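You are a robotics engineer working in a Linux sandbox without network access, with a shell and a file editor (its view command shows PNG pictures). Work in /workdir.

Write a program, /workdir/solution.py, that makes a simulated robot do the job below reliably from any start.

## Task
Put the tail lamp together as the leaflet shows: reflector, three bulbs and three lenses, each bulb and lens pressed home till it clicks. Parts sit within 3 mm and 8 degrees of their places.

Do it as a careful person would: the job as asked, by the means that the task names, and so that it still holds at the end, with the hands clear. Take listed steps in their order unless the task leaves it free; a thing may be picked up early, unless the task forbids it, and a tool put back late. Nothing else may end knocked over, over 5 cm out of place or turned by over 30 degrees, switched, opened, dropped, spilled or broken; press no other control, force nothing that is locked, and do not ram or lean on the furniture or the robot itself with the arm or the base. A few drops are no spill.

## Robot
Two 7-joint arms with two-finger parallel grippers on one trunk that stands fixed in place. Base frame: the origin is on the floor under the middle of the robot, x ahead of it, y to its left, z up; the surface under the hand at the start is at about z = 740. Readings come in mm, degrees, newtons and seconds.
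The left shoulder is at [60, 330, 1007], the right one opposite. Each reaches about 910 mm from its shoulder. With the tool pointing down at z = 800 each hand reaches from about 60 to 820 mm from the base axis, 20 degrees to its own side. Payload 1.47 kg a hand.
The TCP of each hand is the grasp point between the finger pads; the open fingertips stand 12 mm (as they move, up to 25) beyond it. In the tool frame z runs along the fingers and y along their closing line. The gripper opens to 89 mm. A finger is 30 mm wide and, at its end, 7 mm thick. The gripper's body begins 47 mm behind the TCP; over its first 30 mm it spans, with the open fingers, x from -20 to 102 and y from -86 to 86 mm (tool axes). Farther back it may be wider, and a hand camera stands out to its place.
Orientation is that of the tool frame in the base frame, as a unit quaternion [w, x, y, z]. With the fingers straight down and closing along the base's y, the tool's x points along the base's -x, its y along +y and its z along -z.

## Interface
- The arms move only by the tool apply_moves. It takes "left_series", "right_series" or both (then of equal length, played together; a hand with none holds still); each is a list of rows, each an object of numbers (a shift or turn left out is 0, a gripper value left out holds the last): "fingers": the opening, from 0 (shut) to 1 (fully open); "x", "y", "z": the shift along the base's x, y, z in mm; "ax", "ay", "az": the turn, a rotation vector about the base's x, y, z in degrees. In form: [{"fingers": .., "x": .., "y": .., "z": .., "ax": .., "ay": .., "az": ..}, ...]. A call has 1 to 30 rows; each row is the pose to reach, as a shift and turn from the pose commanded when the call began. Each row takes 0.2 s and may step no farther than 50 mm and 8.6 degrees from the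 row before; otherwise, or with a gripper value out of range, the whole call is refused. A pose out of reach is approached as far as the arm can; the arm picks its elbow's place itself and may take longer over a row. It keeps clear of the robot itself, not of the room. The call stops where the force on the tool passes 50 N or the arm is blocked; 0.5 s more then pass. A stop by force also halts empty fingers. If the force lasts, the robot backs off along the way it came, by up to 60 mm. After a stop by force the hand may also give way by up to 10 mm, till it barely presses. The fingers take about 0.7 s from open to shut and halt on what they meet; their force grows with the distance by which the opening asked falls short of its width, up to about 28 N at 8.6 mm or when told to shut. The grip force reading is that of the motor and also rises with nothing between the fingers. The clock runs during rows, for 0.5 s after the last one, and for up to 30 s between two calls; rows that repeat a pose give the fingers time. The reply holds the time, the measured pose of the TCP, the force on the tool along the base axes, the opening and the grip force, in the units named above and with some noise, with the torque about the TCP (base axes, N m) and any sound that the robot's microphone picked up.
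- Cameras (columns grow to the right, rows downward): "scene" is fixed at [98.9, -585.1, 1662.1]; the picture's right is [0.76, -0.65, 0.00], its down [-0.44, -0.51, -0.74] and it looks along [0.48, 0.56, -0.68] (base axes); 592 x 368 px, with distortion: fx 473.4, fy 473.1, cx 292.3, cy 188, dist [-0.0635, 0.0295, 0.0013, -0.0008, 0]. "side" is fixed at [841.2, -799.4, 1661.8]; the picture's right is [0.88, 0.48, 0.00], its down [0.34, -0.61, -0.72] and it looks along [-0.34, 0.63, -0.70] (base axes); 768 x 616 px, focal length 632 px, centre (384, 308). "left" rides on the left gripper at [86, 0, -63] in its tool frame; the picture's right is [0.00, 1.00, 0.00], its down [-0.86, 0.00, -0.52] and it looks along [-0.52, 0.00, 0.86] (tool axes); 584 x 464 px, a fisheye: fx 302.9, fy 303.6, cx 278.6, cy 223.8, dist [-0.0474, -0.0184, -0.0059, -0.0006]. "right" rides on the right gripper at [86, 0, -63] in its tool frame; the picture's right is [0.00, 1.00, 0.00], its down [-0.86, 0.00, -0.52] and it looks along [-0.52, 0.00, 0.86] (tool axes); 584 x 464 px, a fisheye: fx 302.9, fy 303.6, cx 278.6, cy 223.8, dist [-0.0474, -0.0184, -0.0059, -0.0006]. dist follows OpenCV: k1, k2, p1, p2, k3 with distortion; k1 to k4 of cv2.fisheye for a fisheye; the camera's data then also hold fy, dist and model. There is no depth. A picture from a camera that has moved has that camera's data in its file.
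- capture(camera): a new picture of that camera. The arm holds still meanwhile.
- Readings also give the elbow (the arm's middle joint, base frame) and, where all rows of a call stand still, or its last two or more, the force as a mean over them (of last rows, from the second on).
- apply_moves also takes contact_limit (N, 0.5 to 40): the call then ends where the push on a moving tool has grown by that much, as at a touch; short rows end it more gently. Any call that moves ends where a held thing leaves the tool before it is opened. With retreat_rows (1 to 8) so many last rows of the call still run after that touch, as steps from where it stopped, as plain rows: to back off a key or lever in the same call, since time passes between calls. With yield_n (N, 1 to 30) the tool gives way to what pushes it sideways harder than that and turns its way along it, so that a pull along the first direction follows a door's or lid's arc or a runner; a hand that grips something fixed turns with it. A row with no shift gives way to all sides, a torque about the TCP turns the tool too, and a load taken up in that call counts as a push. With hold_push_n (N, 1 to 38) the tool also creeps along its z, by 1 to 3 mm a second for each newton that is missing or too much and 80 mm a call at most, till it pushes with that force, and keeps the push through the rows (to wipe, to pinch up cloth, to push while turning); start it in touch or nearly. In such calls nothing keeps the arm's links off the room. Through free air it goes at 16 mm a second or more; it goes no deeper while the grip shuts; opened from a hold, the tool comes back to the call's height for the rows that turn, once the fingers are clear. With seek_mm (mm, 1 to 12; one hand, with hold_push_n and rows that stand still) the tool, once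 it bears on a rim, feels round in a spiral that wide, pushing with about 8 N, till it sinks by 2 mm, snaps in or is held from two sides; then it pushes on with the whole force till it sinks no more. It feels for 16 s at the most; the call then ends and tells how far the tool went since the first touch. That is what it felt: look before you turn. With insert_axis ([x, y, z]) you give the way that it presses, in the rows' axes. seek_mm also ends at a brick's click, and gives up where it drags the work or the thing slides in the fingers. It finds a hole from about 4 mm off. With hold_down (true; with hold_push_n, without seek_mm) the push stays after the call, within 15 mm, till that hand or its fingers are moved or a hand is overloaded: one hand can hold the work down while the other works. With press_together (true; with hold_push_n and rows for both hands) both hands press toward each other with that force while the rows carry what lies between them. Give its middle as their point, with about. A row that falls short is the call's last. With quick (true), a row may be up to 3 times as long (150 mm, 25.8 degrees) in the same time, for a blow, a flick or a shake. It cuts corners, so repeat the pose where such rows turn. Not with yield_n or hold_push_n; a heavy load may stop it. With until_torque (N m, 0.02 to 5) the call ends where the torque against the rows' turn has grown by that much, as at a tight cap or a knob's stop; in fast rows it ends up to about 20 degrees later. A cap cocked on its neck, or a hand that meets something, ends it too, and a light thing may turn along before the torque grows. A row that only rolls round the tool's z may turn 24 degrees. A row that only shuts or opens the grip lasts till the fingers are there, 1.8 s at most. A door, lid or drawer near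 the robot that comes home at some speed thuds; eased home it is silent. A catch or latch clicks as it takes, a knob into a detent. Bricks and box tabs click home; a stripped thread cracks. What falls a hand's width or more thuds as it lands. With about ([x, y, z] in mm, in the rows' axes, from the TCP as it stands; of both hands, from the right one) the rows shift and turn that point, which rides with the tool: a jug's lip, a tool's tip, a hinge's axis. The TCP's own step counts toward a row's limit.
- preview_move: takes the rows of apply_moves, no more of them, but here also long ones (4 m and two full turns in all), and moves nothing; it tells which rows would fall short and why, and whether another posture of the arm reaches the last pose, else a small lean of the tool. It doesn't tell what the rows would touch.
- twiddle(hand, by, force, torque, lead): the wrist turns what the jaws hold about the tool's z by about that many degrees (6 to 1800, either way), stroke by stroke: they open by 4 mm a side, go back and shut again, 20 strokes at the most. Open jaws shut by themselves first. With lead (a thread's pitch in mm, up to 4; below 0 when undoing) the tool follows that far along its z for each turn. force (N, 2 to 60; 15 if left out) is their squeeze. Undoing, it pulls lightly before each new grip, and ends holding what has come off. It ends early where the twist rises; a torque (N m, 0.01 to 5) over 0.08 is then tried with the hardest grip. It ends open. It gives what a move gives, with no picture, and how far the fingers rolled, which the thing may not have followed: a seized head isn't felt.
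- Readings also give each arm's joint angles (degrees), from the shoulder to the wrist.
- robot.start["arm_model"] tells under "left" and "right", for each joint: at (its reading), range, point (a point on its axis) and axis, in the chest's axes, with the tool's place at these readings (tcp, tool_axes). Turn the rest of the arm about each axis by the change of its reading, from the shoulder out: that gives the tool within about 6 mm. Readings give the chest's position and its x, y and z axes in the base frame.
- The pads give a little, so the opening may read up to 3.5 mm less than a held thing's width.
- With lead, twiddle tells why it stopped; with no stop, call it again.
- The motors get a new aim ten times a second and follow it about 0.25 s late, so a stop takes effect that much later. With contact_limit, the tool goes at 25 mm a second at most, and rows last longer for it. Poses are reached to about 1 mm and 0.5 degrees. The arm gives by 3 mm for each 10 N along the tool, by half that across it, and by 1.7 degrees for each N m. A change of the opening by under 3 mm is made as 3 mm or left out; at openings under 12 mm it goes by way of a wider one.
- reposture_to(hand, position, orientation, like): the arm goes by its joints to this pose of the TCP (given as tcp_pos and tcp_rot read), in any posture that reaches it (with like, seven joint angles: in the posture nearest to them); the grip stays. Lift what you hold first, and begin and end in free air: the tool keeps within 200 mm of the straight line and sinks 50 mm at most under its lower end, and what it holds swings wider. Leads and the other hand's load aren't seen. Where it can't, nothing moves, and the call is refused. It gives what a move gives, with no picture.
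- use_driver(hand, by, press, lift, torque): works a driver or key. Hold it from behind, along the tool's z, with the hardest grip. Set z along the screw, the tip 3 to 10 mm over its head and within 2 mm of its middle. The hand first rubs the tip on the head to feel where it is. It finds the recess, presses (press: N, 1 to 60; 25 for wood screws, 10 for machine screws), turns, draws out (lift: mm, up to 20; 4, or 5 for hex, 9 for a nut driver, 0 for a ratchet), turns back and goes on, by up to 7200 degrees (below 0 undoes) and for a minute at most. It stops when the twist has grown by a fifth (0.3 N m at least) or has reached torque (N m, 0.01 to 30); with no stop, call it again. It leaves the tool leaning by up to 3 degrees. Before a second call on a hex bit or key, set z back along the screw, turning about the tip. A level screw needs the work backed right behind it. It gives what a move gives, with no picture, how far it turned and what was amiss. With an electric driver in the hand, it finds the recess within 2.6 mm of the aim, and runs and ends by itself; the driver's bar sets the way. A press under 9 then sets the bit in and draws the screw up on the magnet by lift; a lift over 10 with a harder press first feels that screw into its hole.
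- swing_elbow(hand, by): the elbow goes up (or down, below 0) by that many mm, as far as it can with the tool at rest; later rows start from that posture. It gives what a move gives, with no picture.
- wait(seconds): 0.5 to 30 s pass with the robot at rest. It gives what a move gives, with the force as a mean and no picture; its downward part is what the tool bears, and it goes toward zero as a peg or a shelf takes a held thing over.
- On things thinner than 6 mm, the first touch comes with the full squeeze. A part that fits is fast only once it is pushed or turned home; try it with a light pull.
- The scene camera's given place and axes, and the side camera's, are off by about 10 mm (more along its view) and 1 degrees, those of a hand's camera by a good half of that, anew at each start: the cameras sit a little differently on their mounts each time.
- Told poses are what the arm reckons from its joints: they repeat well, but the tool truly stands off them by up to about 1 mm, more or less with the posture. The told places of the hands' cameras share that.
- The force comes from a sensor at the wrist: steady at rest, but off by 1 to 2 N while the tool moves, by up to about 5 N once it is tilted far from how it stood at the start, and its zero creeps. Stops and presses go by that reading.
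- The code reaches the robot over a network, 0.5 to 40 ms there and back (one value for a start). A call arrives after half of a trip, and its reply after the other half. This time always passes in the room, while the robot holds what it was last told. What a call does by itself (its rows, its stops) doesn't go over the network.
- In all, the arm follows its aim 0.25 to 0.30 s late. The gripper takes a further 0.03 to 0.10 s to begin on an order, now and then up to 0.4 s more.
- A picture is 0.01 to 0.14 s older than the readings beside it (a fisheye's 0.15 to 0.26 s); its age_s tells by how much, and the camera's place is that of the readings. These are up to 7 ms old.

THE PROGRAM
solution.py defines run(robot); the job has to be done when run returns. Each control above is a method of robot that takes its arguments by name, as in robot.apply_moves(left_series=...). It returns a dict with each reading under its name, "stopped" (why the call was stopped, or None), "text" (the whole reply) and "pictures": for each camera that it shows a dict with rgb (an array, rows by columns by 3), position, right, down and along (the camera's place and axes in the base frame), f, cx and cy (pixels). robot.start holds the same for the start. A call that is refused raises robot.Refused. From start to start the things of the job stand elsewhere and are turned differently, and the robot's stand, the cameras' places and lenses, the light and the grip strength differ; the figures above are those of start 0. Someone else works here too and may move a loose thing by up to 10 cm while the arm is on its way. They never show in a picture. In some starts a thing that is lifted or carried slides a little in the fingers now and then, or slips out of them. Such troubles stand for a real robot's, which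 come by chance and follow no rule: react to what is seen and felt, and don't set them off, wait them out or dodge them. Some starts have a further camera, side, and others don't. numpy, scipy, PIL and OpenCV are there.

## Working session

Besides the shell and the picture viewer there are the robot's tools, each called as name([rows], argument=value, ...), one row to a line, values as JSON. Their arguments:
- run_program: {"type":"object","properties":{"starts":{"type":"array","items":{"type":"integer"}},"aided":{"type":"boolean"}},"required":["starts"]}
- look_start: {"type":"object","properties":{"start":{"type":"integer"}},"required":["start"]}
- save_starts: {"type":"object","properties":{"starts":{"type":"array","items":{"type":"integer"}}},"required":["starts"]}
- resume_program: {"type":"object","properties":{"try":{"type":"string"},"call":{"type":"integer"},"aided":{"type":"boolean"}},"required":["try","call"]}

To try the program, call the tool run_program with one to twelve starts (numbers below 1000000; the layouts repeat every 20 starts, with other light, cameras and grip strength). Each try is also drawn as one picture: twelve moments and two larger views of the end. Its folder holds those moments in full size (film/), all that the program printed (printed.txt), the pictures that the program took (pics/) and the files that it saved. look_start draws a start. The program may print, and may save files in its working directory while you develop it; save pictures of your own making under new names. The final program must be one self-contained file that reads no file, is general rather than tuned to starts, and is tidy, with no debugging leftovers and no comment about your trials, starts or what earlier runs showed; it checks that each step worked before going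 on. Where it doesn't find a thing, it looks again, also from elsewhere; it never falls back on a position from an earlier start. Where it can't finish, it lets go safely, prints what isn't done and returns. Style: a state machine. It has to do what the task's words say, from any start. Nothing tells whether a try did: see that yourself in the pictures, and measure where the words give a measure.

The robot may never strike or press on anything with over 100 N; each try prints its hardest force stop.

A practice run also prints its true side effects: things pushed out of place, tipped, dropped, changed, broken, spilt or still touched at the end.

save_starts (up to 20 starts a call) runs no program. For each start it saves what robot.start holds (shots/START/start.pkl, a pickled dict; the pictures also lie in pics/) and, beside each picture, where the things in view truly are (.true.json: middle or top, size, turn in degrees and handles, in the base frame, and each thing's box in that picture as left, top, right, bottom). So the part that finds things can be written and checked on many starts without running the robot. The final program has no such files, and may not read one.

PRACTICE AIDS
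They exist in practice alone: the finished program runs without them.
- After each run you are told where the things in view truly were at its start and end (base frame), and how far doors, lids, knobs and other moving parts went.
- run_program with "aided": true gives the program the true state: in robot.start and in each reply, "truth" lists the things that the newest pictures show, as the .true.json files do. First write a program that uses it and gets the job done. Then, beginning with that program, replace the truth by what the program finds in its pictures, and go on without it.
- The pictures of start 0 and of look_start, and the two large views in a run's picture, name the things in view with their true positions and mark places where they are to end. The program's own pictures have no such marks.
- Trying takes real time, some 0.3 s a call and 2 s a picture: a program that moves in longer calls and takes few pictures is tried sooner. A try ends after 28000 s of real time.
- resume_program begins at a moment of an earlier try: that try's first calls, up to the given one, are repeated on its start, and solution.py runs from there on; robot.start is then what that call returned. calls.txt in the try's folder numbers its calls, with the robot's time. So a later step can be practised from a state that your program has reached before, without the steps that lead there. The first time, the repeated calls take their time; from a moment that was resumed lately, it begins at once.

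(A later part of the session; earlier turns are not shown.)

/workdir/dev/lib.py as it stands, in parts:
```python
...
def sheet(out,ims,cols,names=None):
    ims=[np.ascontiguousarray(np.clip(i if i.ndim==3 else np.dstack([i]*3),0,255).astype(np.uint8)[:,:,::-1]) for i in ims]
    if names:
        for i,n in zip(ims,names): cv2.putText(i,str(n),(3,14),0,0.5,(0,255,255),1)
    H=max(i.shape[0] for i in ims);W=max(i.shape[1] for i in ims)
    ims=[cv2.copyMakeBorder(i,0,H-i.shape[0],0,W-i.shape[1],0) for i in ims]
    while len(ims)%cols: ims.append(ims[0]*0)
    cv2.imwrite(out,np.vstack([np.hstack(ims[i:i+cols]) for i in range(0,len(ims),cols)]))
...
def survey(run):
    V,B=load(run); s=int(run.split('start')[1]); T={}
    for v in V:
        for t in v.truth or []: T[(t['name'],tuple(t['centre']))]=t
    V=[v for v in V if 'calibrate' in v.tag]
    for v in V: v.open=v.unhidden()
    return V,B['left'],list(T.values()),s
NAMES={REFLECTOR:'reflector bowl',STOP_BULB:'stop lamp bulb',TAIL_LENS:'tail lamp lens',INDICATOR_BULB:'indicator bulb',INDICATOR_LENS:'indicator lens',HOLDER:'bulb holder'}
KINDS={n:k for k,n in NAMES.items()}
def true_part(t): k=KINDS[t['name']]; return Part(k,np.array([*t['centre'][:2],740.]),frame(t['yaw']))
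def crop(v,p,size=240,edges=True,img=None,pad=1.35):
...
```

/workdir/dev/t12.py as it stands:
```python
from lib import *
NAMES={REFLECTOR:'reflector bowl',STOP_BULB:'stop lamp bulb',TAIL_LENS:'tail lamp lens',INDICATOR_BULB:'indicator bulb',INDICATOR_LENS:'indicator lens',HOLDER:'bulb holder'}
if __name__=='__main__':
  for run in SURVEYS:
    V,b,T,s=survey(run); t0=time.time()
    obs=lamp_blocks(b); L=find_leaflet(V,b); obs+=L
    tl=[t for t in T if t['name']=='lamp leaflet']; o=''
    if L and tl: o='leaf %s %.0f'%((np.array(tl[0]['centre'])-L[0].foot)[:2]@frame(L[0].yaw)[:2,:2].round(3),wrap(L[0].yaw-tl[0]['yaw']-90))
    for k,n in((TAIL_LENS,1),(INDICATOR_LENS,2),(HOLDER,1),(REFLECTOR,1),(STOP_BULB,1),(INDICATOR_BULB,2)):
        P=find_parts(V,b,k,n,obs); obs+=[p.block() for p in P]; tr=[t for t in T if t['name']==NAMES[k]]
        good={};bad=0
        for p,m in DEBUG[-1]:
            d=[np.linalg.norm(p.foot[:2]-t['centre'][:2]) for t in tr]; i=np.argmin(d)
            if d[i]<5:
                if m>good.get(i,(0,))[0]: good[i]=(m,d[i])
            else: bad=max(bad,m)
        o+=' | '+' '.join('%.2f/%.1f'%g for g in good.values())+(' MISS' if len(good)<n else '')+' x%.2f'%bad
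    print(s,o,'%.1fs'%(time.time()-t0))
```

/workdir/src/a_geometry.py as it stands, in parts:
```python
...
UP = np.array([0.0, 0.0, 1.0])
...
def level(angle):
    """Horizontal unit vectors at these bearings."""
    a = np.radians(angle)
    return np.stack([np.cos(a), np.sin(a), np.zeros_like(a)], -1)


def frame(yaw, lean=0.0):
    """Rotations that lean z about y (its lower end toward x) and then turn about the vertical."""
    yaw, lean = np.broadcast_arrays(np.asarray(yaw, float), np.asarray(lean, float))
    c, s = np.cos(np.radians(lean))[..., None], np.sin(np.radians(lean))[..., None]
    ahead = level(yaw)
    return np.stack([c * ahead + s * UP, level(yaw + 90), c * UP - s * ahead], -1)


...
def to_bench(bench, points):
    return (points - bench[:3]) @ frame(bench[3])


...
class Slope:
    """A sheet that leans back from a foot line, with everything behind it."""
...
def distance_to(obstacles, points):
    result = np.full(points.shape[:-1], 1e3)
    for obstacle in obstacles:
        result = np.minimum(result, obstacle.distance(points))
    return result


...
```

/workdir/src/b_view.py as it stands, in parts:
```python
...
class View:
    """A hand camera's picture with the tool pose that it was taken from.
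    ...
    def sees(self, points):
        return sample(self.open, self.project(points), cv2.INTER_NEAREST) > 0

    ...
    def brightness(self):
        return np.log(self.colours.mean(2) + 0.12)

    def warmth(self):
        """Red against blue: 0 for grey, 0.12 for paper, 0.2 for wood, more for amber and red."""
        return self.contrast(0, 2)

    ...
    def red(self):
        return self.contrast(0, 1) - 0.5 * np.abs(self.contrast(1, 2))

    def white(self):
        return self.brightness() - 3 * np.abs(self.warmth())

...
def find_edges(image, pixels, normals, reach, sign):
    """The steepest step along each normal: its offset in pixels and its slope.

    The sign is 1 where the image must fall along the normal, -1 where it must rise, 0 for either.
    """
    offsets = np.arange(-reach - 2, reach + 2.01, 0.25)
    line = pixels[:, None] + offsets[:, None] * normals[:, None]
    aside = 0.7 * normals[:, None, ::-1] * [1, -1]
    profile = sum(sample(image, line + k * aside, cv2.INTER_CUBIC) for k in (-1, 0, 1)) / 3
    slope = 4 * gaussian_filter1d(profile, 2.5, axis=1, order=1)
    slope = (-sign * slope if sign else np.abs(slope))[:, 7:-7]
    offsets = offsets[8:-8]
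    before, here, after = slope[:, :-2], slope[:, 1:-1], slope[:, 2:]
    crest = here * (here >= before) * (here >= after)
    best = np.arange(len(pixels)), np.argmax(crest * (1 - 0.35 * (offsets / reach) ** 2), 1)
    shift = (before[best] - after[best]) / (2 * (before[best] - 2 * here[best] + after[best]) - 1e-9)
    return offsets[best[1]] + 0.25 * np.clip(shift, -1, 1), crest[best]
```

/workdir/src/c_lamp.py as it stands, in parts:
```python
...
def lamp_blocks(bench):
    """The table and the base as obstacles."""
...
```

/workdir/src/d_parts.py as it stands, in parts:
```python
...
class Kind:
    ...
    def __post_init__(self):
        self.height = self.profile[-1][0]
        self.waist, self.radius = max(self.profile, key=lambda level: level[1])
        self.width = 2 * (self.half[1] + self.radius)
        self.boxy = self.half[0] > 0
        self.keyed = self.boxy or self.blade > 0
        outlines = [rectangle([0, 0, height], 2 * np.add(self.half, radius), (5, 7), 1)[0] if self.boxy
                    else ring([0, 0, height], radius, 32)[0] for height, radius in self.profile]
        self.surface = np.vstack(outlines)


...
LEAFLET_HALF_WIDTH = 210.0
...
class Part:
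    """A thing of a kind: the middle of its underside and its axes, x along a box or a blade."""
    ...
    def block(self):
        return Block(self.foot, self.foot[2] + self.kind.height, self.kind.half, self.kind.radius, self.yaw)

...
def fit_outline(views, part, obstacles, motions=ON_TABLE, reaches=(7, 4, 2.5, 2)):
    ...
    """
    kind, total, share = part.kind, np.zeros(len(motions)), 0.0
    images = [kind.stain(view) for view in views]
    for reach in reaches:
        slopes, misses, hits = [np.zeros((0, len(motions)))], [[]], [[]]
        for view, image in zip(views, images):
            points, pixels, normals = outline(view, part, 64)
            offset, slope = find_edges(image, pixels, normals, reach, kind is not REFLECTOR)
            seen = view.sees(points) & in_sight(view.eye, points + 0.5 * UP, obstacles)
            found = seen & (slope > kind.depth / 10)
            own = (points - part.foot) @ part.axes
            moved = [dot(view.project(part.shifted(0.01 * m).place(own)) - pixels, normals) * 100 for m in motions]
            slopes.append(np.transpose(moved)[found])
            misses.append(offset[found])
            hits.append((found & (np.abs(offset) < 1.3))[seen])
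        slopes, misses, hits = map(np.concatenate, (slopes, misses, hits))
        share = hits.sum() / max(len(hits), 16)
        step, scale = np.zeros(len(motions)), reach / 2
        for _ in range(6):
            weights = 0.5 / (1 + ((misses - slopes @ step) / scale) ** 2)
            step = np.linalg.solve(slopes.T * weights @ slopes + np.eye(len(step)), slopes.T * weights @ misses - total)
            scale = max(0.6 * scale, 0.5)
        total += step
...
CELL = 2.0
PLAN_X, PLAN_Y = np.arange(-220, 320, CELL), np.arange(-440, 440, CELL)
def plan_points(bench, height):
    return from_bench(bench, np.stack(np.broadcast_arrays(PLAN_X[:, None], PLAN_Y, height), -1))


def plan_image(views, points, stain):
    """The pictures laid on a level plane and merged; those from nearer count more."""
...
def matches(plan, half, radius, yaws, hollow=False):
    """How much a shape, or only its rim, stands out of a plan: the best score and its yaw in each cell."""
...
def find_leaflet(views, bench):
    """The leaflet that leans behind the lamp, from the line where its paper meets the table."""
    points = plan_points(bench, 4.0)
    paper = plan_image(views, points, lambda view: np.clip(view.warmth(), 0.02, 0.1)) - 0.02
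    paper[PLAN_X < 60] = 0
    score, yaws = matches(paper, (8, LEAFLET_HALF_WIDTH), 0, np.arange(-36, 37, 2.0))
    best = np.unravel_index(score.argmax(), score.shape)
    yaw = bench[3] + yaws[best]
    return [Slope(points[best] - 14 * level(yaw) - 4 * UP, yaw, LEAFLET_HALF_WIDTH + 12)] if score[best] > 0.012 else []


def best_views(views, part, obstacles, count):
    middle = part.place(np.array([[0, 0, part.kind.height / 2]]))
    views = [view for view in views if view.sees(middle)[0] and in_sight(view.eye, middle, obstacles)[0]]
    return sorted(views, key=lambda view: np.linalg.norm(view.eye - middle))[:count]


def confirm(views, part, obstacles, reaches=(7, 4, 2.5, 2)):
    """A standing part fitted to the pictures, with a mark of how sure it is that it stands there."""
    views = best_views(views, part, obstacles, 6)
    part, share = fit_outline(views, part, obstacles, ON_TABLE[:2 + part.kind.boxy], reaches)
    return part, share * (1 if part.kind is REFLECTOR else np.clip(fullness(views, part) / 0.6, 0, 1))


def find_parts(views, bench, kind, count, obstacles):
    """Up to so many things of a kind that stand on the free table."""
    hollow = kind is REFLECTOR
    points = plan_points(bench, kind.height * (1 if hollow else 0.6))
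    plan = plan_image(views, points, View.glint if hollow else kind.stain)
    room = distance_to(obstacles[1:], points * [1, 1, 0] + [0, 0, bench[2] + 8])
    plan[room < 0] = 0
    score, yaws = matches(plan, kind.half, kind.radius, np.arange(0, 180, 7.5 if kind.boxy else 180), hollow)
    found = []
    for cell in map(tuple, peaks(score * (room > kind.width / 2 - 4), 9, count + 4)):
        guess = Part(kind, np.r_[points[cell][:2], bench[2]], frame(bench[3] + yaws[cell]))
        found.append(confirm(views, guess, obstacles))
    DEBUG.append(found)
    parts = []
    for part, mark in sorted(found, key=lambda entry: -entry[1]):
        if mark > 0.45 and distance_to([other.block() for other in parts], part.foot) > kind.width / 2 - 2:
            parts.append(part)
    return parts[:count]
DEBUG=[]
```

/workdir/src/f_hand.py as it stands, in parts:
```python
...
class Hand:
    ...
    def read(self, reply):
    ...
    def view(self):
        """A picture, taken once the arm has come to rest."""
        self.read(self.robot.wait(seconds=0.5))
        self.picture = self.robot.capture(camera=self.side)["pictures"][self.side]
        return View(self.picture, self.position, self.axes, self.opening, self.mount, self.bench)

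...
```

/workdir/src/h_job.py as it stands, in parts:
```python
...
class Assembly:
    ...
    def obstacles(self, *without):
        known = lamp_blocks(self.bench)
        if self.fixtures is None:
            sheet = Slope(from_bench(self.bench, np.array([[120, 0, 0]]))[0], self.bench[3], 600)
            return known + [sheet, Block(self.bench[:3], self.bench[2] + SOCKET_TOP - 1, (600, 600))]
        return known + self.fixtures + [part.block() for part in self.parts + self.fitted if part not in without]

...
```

View /workdir/pics/v1.png

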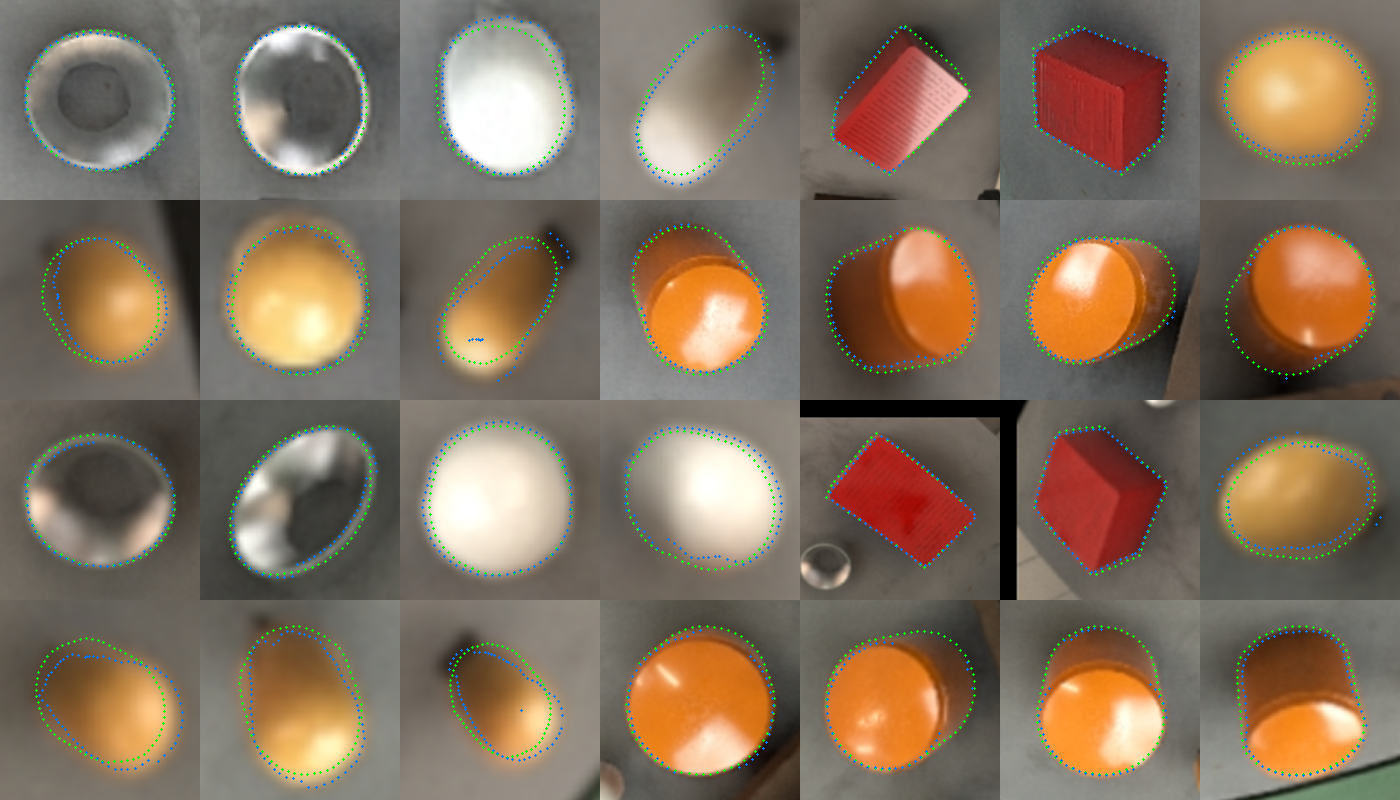

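```bash
cd /workdir && python3 - <<'E'
s=open('src/b_view.py').read()
s=s.replace("    slope = (-sign * slope if sign else np.abs(slope))[:, 7:-7]","    slope = (-sign * slope if sign else np.linalg.norm(np.atleast_3d(slope), axis=2))[:, 7:-7]")
s=s.replace("0 for either.","0 for any change.")
open('src/b_view.py','w').write(s)
s=open('src/d_parts.py').read()
s=s.replace('''            seen = view.sees(points) & in_sight''','''            nearer, change = find_edges(view.colours, pixels + offset[:, None] * normals, normals, 1.5, 0)
            offset += nearer * (change > 0)
            seen = view.sees(points) & in_sight''')
open('src/d_parts.py','w').write(s)
E
cat > dev/t13.py <<'E'
from lib import *
ims=[]
for run in ('011_start6','011_start5','011_start9','010_start13'):
    V,b,T,s=survey(run); P=plan_points(b,4.)
    ims.append(plan_image(V,P,lambda v:np.clip(v.warmth(),-.05,.2))[::-1,::-1]*1200+60)
    ims.append(plan_image(V,P,lambda v:v.brightness())[::-1,::-1]*150+100)
sheet('pics/v1.png',ims,2)
E
python3 dev/t13.py
```

```text
(no output)
```

View /workdir/pics/v1.png

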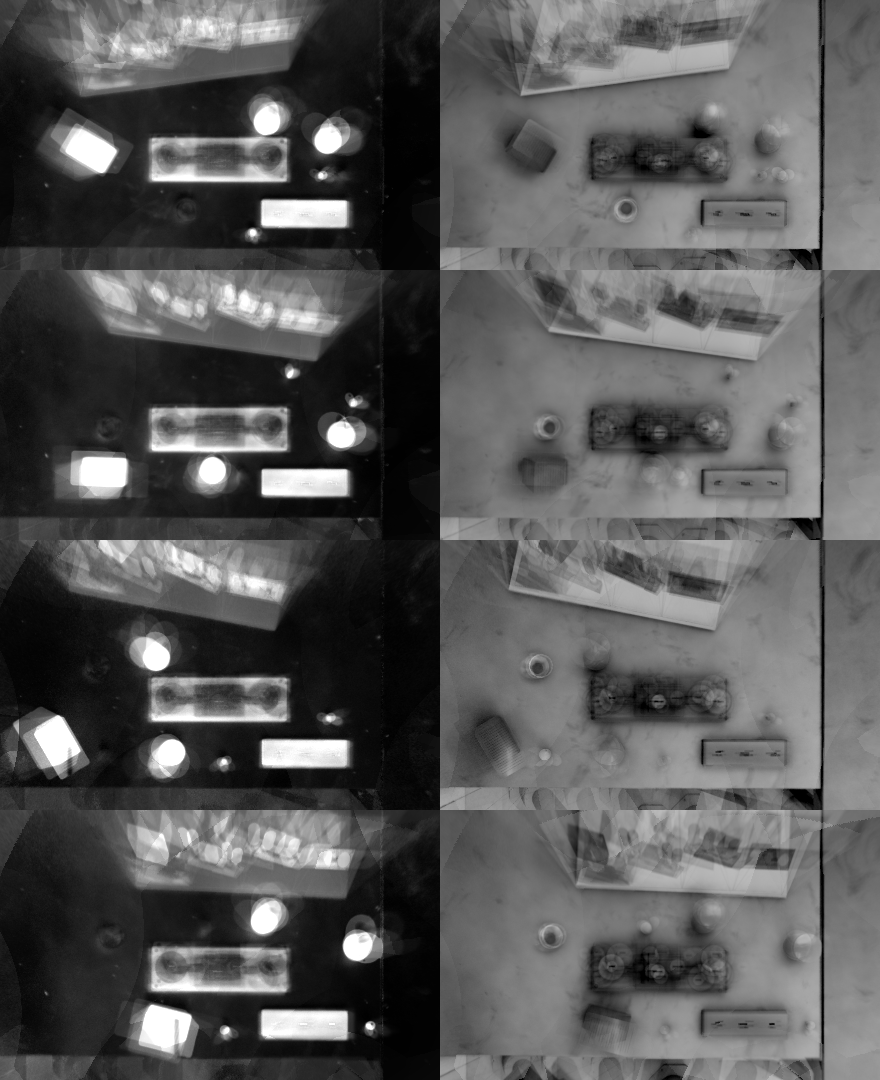

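```bash
cd /workdir && python3 - <<'E'
s=open('src/d_parts.py').read()
a=s.index('    points = plan_points(bench, 4.0)'); b=s.index('def best_views')
s=s[:a]+'''    points = plan_points(bench, 0.0)
    steps = [np.gradient(cv2.GaussianBlur(plan_image(views, points, stain), (0, 0), 1), axis=0) / size
             for stain, size in ((View.brightness, 0.05), (View.warmth, 0.008))]
    edge = np.clip(np.minimum(*steps), 0, 1) * (PLAN_X > 70)[:, None]
    score, yaws = matches(edge, (1.5, LEAFLET_HALF_WIDTH), 0, np.arange(-36, 37, 1.0))
    best = np.unravel_index(score.argmax(), score.shape)
    DEBUG.append(score[best])
    return [Slope(points[best], bench[3] + yaws[best], LEAFLET_HALF_WIDTH + 10)] if score[best] > 0.25 else []


'''+s[b:]
open('src/d_parts.py','w').write(s)
E
sed -i "s/o='leaf %s %.0f'%(/o='leaf %.2f %s %.0f'%(DEBUG[-1],/" dev/t12.py; python3 dev/t12.py
```

```text
1 leaf 0.92 [92.95 -1.19] 0 | 0.74/0.3 x0.09 | 0.73/1.2 0.73/1.6 x0.01 | 0.97/1.0 x0.30 | 0.86/1.4 x0.27 | 0.85/1.0 x0.27 | 0.88/1.2 0.80/2.1 x0.23 7.1s
10 leaf 0.86 [94.25  3.49] 0 | 0.63/1.3 x0.14 | 0.51/0.4 0.74/0.7 x0.01 | 0.92/1.0 x0.22 | 0.85/1.2 x0.21 | 0.88/1.3 x0.26 | 0.95/0.7 0.89/0.7 x0.32 7.4s
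2 leaf 0.82 [ 94.   -13.61] 1 | 0.70/0.2 x0.02 | 0.72/1.2 0.69/0.7 x0.02 | 0.99/0.4 x0.30 | 0.93/0.7 x0.21 | 0.98/0.6 x0.26 | 0.91/0.7 0.87/1.0 x0.28 7.2s
3 leaf 0.93 [93.52  4.94] -0 | 0.91/0.9 x0.11 | 0.70/0.4 0.82/1.6 x0.01 | 0.99/0.9 x0.35 | 0.95/0.8 x0.47 | 0.98/0.3 x0.45 | 0.96/0.6 0.94/0.8 x0.39 5.6s
5 leaf 0.91 [94.61  2.07] -0 | 0.75/0.2 x0.02 | 0.50/0.2 0.78/1.0 x0.01 | 0.97/0.6 x0.31 | 0.95/0.9 x0.28 | 0.95/0.6 x0.16 | 0.94/0.9 0.92/0.6 x0.33 7.1s
6 leaf 0.88 [94.52 -3.95] 0 | 0.81/0.4 x0.02 | 0.49/0.2 0.65/1.1 x0.01 | 0.92/0.4 x0.28 | 0.90/0.4 x0.41 | 0.79/1.1 x0.24 | 0.94/0.8 0.80/0.9 x0.35 7.2s
7 leaf 0.93 [94.63 -1.03] 0 | 0.84/0.6 x0.03 | 0.52/1.1 0.74/1.1 x0.07 | 0.94/0.6 x0.33 | 0.91/0.4 x0.40 | 0.81/0.8 x0.22 | 0.84/0.3 0.70/1.1 x0.47 6.9s
9 leaf 0.94 [93.38  2.21] 0 | 0.81/0.5 x0.20 | 0.73/0.4 0.72/0.8 x0.02 | 0.94/0.2 x0.29 | 0.91/0.1 x0.32 | 0.98/0.5 x0.19 | 0.89/0.5 0.86/0.6 x0.33 6.9s
0 leaf 0.89 [94.52 -3.95] -0 | 0.69/1.5 x0.04 | 0.60/0.8 0.71/1.1 x0.03 | 0.86/0.8 x0.31 | 0.87/0.9 x0.26 | 0.87/0.3 x0.36 | 0.85/0.4 0.78/0.3 x0.26 6.9s
8 leaf 0.84 [93.79  1.03] 0 | 0.63/1.3 x0.25 | 0.55/2.0 0.41/0.9 x0.01 | 0.65/1.5 x0.26 | 0.80/1.8 x0.15 | 0.82/1.3 x0.30 | 0.73/1.7 0.54/2.7 x0.48 6.7s
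13 leaf 0.90 [93.19 -3.03] 0 | 0.68/1.3 x0.24 | 0.50/3.0 0.43/3.3 x0.00 | 0.66/4.0 x0.25 | 0.62/1.2 x0.45 | 0.79/1.3 x0.27 | 0.84/2.4 0.53/4.1 x0.28 6.0s
4 leaf 0.90 [92.95  3.53] -0 |  MISS x0.17 | 0.63/1.0 0.60/1.0 x0.01 | 0.74/1.2 x0.14 | 0.76/1.4 x0.41 | 0.78/0.6 x0.22 | 0.68/0.4 0.76/0.9 x0.41 6.7s
```

```bash
cd /workdir && cat > dev/t13.py <<'E'
from lib import *
V,b,T,s=survey('009_start4'); p=true_part([t for t in T if t['name']=='tail lamp lens'][0]); ims=[]
for v in best_views(V,p,[],6): ims.append(crop(v,p,200))
for v in best_views(V,p,[],6): ims.append(crop(v,p,200,img=v.red()*400))
print(confirm(V,p,lamp_blocks(b))[1]); find_parts(V,b,TAIL_LENS,1,lamp_blocks(b)); print([(q.foot.round(),round(q.yaw),round(m,2)) for q,m in DEBUG[-1]],p.foot,p.yaw)
sheet('pics/v1.png',ims,6)
E
python3 dev/t13.py
```

```text
0.6812080536912751
[(array([569., 130., 739.]), 165, np.float64(0.17)), (array([579., 146., 739.]), 50, np.float64(0.14)), (array([975., 176., 739.]), 74, np.float64(0.18)), (array([ 662., -287.,  739.]), 86, np.float64(0.08)), (array([ 926., -189.,  739.]), 99, np.float64(0.0))] [585. 141. 740.] -106.0
```

View /workdir/pics/v1.png

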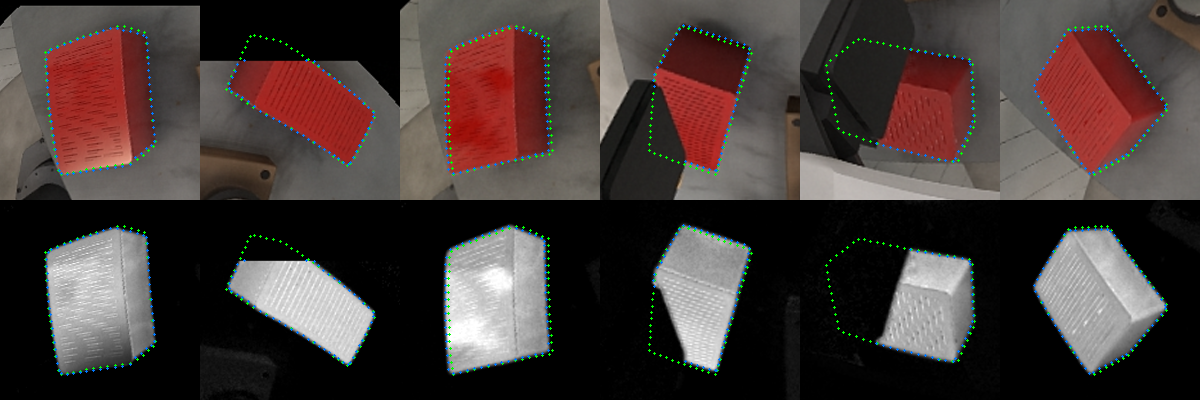

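```bash
cd /workdir && python3 - <<'E'
s=open('src/d_parts.py').read()
s=s.replace('''        self.height = self.profile[-1][0]
        self.waist, self.radius = max(self.profile, key=lambda level: level[1])
''','''        self.height, self.radius = np.max(self.profile, 0)
        self.waist = [height for height, radius in self.profile if radius == self.radius]
''')
s=s.replace('''    points = plan_points(bench, kind.height * (1 if hollow else 0.6))
    plan = plan_image(views, points, View.glint if hollow else kind.stain)
    room = distance_to(obstacles[1:], points * [1, 1, 0] + [0, 0, bench[2] + 8])
''','''    stain = View.glint if hollow else lambda view: np.minimum(kind.stain(view), kind.depth)
    plan = np.min([plan_image(views, plan_points(bench, height), stain) for height in kind.waist], 0)
    points = plan_points(bench, 0.0)
    room = distance_to(obstacles[1:], points + 8 * UP)
''')
s=s.replace("guess = Part(kind, np.r_[points[cell][:2], bench[2]], frame(bench[3] + yaws[cell]))","guess = Part(kind, points[cell], frame(bench[3] + yaws[cell]))")
s=s.replace("found = seen & (slope > kind.depth / 10)","found = seen & (slope > min(0.03, kind.depth / 10))").replace("np.abs(offset) < 1.3","np.abs(offset) < 1.5")
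s=s.replace("mark > 0.45 and","mark > kind.sure and").replace('''        self.keyed =''','''        self.sure = 0.4 if self.width > 45 else 0.56
        self.keyed =''')
open('src/d_parts.py','w').write(s)
E
python3 dev/t12.py
```

```text
1 leaf 0.92 [92.95 -1.19] 0 | 0.83/0.3 x0.09 | 0.81/1.0 0.84/1.6 x0.08 | 0.98/1.0 x0.30 | 0.90/1.4 x0.29 | 0.90/0.9 x0.11 | 0.84/2.1 0.91/1.2 x0.54 7.7s
10 leaf 0.86 [94.25  3.49] 0 | 0.70/1.2 x0.02 | 0.70/0.4 0.86/0.7 x0.07 | 0.95/1.0 x0.26 | 0.89/1.2 x0.23 | 0.90/1.3 x0.21 | 0.96/0.7 0.94/0.7 x0.36 7.9s
2 leaf 0.82 [ 94.   -13.61] 1 | 0.79/0.2 x0.04 | 0.82/1.2 0.80/0.7 x0.08 | 1.00/0.4 x0.30 | 0.96/0.7 x0.23 | 0.99/0.6 x0.16 | 0.92/1.0 0.94/0.7 x0.21 8.1s
3 leaf 0.93 [93.52  4.94] -0 | 0.93/0.9 x0.14 | 0.87/1.5 0.84/0.4 x0.06 | 0.99/0.9 x0.36 | 0.97/0.8 x0.48 |  MISS x0.48 | 0.98/0.6 0.95/0.8 x0.81 5.8s
5 leaf 0.91 [94.61  2.07] -0 | 0.83/0.2 x0.03 | 0.73/0.3 0.89/0.9 x0.06 | 0.98/0.6 x0.31 | 0.97/0.9 x0.29 |  MISS x0.18 | 0.96/0.9 0.95/0.6 x0.42 7.5s
6 leaf 0.88 [94.52 -3.95] 0 | 0.86/0.3 x0.04 | 0.75/0.3 0.77/1.1 x0.09 | 0.96/0.4 x0.32 | 0.96/0.4 x0.44 | 0.88/1.1 x0.27 | 0.96/0.8 0.83/0.9 x0.30 8.0s
7 leaf 0.93 [94.63 -1.03] 0 | 0.90/0.6 x0.09 | 0.78/1.0 0.82/1.1 x0.08 | 0.97/0.6 x0.32 | 0.93/0.4 x0.45 | 0.86/0.8 x0.25 | 0.88/0.3 0.72/1.1 x0.44 7.6s
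9 leaf 0.94 [93.38  2.21] 0 | 0.85/0.5 x0.02 | 0.83/0.4 0.84/0.8 x0.08 | 0.97/0.2 x0.30 | 0.93/0.1 x0.36 | 0.99/0.5 x0.34 | 0.91/0.5 0.91/0.6 x0.25 7.9s
0 leaf 0.89 [94.52 -3.95] -0 | 0.76/1.5 x0.10 | 0.78/1.2 0.81/0.6 x0.08 | 0.90/0.8 x0.33 | 0.91/0.9 x0.30 | 0.91/0.3 x0.32 | 0.83/0.3 0.89/0.4 x0.42 8.1s
8 leaf 0.84 [93.79  1.03] 0 | 0.69/1.2 x0.09 | 0.63/2.0 0.48/0.9 x0.06 | 0.72/1.5 x0.26 | 0.85/1.8 x0.17 | 0.86/1.3 x0.33 | 0.76/1.7 0.56/2.7 x0.51 8.2s
13 leaf 0.90 [93.19 -3.03] 0 | 0.72/1.3 x0.06 | 0.53/3.2 0.68/3.0 x0.06 | 0.69/4.0 x0.26 | 0.69/1.2 x0.47 | 0.83/1.3 x0.34 | 0.87/2.4 0.60/4.1 x0.97 6.7s
4 leaf 0.90 [92.95  3.53] -0 | 0.75/0.8 x0.12 | 0.76/0.7 0.74/1.1 x0.07 | 0.81/1.2 x0.33 | 0.83/1.4 x0.44 |  MISS x0.23 | 0.72/0.4 0.80/0.9 x0.94 7.9s
```

```bash
cd /workdir && cat > dev/t13.py <<'E'
from lib import *
ims=[]
for run in ('011_start3','011_start5','009_start4'):
    V,b,T,s=survey(run); obs=lamp_blocks(b)+find_leaflet(V,b)+[true_part(t).block() for t in T if t['name'] in KINDS and 'bulb' not in t['name'][-4:]]
    for k in(STOP_BULB,INDICATOR_BULB):
        find_parts(V,b,k,1,obs); print([(to_bench(b,q.foot)[:2].round().tolist(),round(float(m),2)) for q,m in DEBUG[-1]],[to_bench(b,true_part(t).foot)[:2].round() for t in T if t['name']==NAMES[k]])
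    ims.append(np.min([plan_image(V,plan_points(b,h),lambda v:np.minimum(v.white(),.4)) for h in(15,27)],0)[::-1,::-1]*300+128)
sheet('pics/v1.png',ims,3)
E
python3 dev/t13.py
```

```text
[([-217.0, -259.0], 0.45), ([-176.0, -282.0], 0.48), ([-171.0, -279.0], 0.12), ([-193.0, -230.0], 0.03), ([-140.0, -304.0], 0.05)] [array([-81.,  44.])]
[([99.0, -98.0], 0.98), ([-125.0, 42.0], 0.95), ([224.0, -238.0], 0.0), ([170.0, -208.0], 0.38), ([-23.0, -199.0], 0.27)] [array([ 99., -98.]), array([-125.,   41.])]
[([-206.0, -274.0], 0.05), ([329.0, 226.0], 0.06), ([-152.0, -265.0], 0.04), ([256.0, 239.0], 0.18), ([-59.0, 299.0], 0.04)] [array([-90., -42.])]
[([107.0, -139.0], 0.96), ([50.0, -266.0], 0.95), ([-16.0, -218.0], 0.33), ([-23.0, -263.0], 0.44), ([-12.0, -274.0], 0.0)] [array([ 107., -138.]), array([  50., -265.])]
[([-222.0, -283.0], 0.08), ([-172.0, 152.0], 0.21), ([7.0, -279.0], 0.17), ([-60.0, 120.0], 0.12), ([-157.0, -118.0], 0.13)] [array([-79., -21.])]
[([-149.0, 28.0], 0.72), ([-158.0, -100.0], 0.8), ([-20.0, -286.0], 0.25), ([-9.0, -236.0], 0.04), ([-38.0, -327.0], 0.84)] [array([-149.,   28.]), array([-157., -100.])]
```

View /workdir/pics/v1.png

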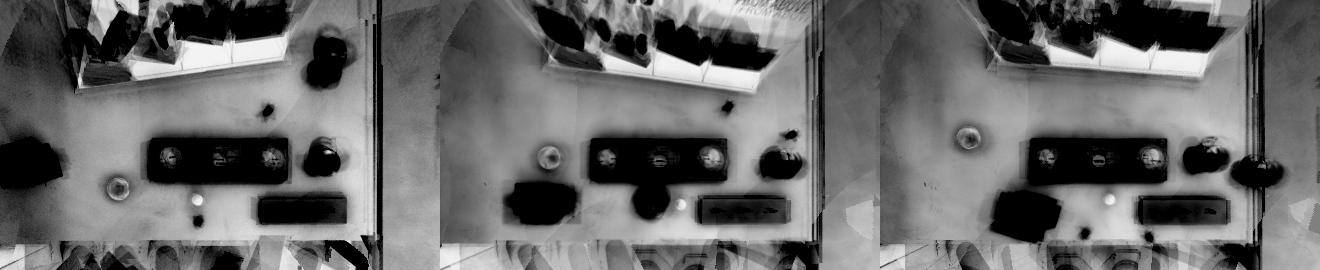

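```bash
cd /workdir && python3 - <<'E'
s=open('src/d_parts.py').read()
s=s.replace('''    plan[room < 0] = 0
''','''    size = int((kind.width + 16) / CELL) | 1
    plan = cv2.morphologyEx(plan, cv2.MORPH_TOPHAT, np.ones((size, size), np.uint8)) * (room > 0)
''')
s=s.replace("count + 4)","count + 6)")
s=s.replace('''        if mark > kind.sure and distance_to([other.block() for other in parts], part.foot) > kind.width / 2 - 2:
''','''        taken = obstacles[1:] + [other.block() for other in parts]
        if mark > kind.sure and distance_to(taken, part.foot + 8 * UP) > min(kind.width / 2 - 3, 7):
''')
s=s.replace("score * (room > kind.width / 2 - 4)","score * (room > min(kind.width / 2 - 4, 7))")
open('src/d_parts.py','w').write(s)
s=open('dev/t12.py').read()
s=s.replace("            else: bad=max(bad,m)","            elif distance_to(obs[1:],p.foot+8*UP)>4: bad=max(bad,m)")
open('dev/t12.py','w').write(s)
E
python3 dev/t12.py
```

```text
1 leaf 0.92 [92.95 -1.19] 0 | 0.83/0.3 x0.04 | 0.81/1.0 0.84/1.6 x0.08 | 0.98/1.0 x0.33 | 0.90/1.4 x0.29 | 0.91/1.0 x0.21 | 0.84/2.1 0.91/1.2 x0.00 9.1s
10 leaf 0.86 [94.25  3.49] 0 | 0.70/1.2 x0.03 | 0.70/0.4 0.86/0.7 x0.07 | 0.95/1.0 x0.27 | 0.89/1.2 x0.38 | 0.90/1.3 x0.27 | 0.96/0.7 0.94/0.7 x0.00 8.7s
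2 leaf 0.82 [ 94.   -13.61] 1 | 0.79/0.2 x0.03 | 0.82/1.2 0.80/0.7 x0.07 | 1.00/0.4 x0.30 | 0.96/0.7 x0.23 | 0.99/0.6 x0.20 | 0.92/1.0 0.94/0.7 x0.00 9.0s
3 leaf 0.93 [93.52  4.94] -0 | 0.93/0.9 x0.14 | 0.87/1.5 0.84/0.4 x0.06 | 0.99/0.9 x0.38 | 0.97/0.8 x0.60 | 0.99/0.3 x0.48 | 0.98/0.6 0.95/0.8 x0.22 6.8s
5 leaf 0.91 [94.61  2.07] -0 | 0.83/0.2 x0.06 | 0.73/0.3 0.89/0.9 x0.06 | 0.98/0.6 x0.35 | 0.97/0.9 x0.29 |  MISS x0.25 | 0.96/0.9 0.95/0.6 x0.00 8.5s
6 leaf 0.88 [94.52 -3.95] 0 | 0.86/0.3 x0.03 | 0.75/0.3 0.77/1.1 x0.09 | 0.96/0.4 x0.09 | 0.96/0.4 x0.44 |  MISS x0.27 | 0.96/0.8 0.83/0.9 x0.00 9.2s
7 leaf 0.93 [94.63 -1.03] 0 | 0.90/0.6 x0.05 | 0.78/1.0 0.82/1.1 x0.08 | 0.97/0.6 x0.33 | 0.93/0.4 x0.45 | 0.86/0.8 x0.28 | 0.88/0.3 0.72/1.1 x0.29 8.8s
9 leaf 0.94 [93.38  2.21] 0 | 0.85/0.5 x0.03 | 0.83/0.4 0.84/0.8 x0.08 | 0.97/0.2 x0.33 | 0.93/0.1 x0.36 | 0.99/0.5 x0.35 | 0.91/0.5 0.91/0.6 x0.06 8.9s
0 leaf 0.89 [94.52 -3.95] -0 | 0.76/1.5 x0.11 | 0.78/1.2 0.81/0.6 x0.08 | 0.90/0.8 x0.32 | 0.91/0.9 x0.30 |  MISS x0.34 | 0.83/0.3 0.89/0.4 x0.01 8.7s
8 leaf 0.84 [93.79  1.03] 0 | 0.69/1.2 x0.09 | 0.63/2.0 0.48/0.9 x0.06 | 0.72/1.5 x0.05 | 0.85/1.8 x0.28 |  MISS x0.15 | 0.76/1.7 0.56/2.7 x0.17 8.5s
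13 leaf 0.90 [93.19 -3.03] 0 | 0.72/1.3 x0.05 | 0.68/3.0 0.53/3.2 x0.06 | 0.69/4.0 x0.27 | 0.69/1.2 x0.47 |  MISS x0.35 | 0.87/2.4 0.60/4.1 x0.12 7.4s
4 leaf 0.90 [92.95  3.53] -0 | 0.75/0.8 x0.12 | 0.76/0.7 0.74/1.1 x0.07 | 0.81/1.2 x0.35 | 0.83/1.4 x0.44 |  MISS x0.21 | 0.72/0.4 0.80/0.9 x0.00 8.6s
```

```bash
cd /workdir && python3 - <<'E'
s=open('src/d_parts.py').read()
s=s.replace("np.minimum(kind.stain(view), kind.depth)","np.clip(kind.stain(view), 0, 1.5 * kind.depth)")
open('src/d_parts.py','w').write(s)
s=open('dev/t12.py').read()
s=s.replace("for p,m in DEBUG[-1]:","for rank,(p,m) in enumerate(DEBUG[-1]):").replace("good[i]=(m,d[i])","good[i]=(m,d[i],rank)").replace("'%.2f/%.1f'%g","'%.2f/%.1f#%d'%g").replace("o='leaf","oo='leaf")
open('dev/t12.py','w').write(s)
E
python3 dev/t12.py
```

```text
1  | 0.83/0.3#0 x0.03 | 0.81/1.0#0 0.84/1.6#1 x0.08 | 0.98/1.0#0 x0.32 | 0.90/1.4#0 x0.29 | 0.90/0.9#0 x0.27 | 0.84/2.1#0 0.91/1.2#1 x0.00 9.1s
10  | 0.71/1.2#0 x0.03 | 0.70/0.4#0 0.86/0.7#1 x0.07 | 0.95/1.0#0 x0.27 | 0.89/1.2#0 x0.38 | 0.90/1.3#0 x0.26 | 0.94/0.7#0 0.96/0.7#1 x0.00 9.1s
2  | 0.79/0.2#0 x0.04 | 0.82/1.2#0 0.80/0.7#1 x0.07 | 1.00/0.4#0 x0.30 | 0.96/0.7#0 x0.23 | 0.99/0.6#0 x0.16 | 0.92/1.0#0 0.94/0.7#1 x0.00 9.2s
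3  | 0.93/0.9#0 x0.14 | 0.84/0.4#0 0.87/1.5#1 x0.15 | 0.99/0.9#0 x0.36 | 0.97/0.8#0 x0.60 | 0.99/0.3#0 x0.48 | 0.98/0.6#0 0.95/0.8#1 x0.26 7.4s
5  | 0.83/0.2#0 x0.06 | 0.73/0.3#0 0.89/0.9#1 x0.06 | 0.98/0.6#0 x0.34 | 0.97/0.9#0 x0.29 | 0.96/0.6#0 x0.23 | 0.96/0.9#0 0.95/0.6#1 x0.00 8.9s
6  | 0.86/0.3#0 x0.03 | 0.75/0.3#0 0.77/1.1#1 x0.08 | 0.96/0.4#0 x0.07 | 0.96/0.4#0 x0.44 | 0.88/1.1#0 x0.27 | 0.96/0.8#0 0.83/0.9#1 x0.00 8.3s
7  | 0.90/0.6#0 x0.05 | 0.78/1.0#0 0.82/1.1#1 x0.08 | 0.97/0.6#0 x0.31 | 0.93/0.4#0 x0.45 | 0.86/0.8#0 x0.26 | 0.72/1.1#0 0.88/0.3#1 x0.28 8.5s
9  | 0.85/0.5#0 x0.02 | 0.83/0.4#0 0.84/0.8#1 x0.08 | 0.97/0.2#0 x0.33 | 0.93/0.1#0 x0.36 | 0.99/0.5#0 x0.38 | 0.91/0.5#0 0.91/0.6#1 x0.00 8.4s
0  | 0.76/1.5#0 x0.04 | 0.81/0.6#0 0.78/1.2#1 x0.08 | 0.90/0.8#0 x0.35 | 0.91/0.9#0 x0.30 | 0.91/0.3#0 x0.32 | 0.83/0.3#0 0.89/0.4#1 x0.01 8.8s
8  | 0.69/1.2#0 x0.03 | 0.63/2.0#0 0.48/0.9#1 x0.06 | 0.72/1.5#0 x0.34 | 0.85/1.8#0 x0.28 | 0.86/1.3#0 x0.32 | 0.76/1.7#0 0.56/2.7#1 x0.17 7.9s
13  | 0.72/1.3#0 x0.06 | 0.68/3.0#0 0.53/3.2#1 x0.06 | 0.69/4.0#0 x0.27 | 0.69/1.2#0 x0.47 | 0.83/1.3#0 x0.34 | 0.87/2.4#0 0.60/4.1#1 x0.12 5.3s
4  | 0.75/0.8#0 x0.10 | 0.76/0.7#0 0.74/1.1#1 x0.07 | 0.81/1.2#0 x0.35 | 0.83/1.4#0 x0.44 | 0.82/0.6#0 x0.23 | 0.72/0.4#0 0.80/0.9#1 x0.00 6.1s
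```

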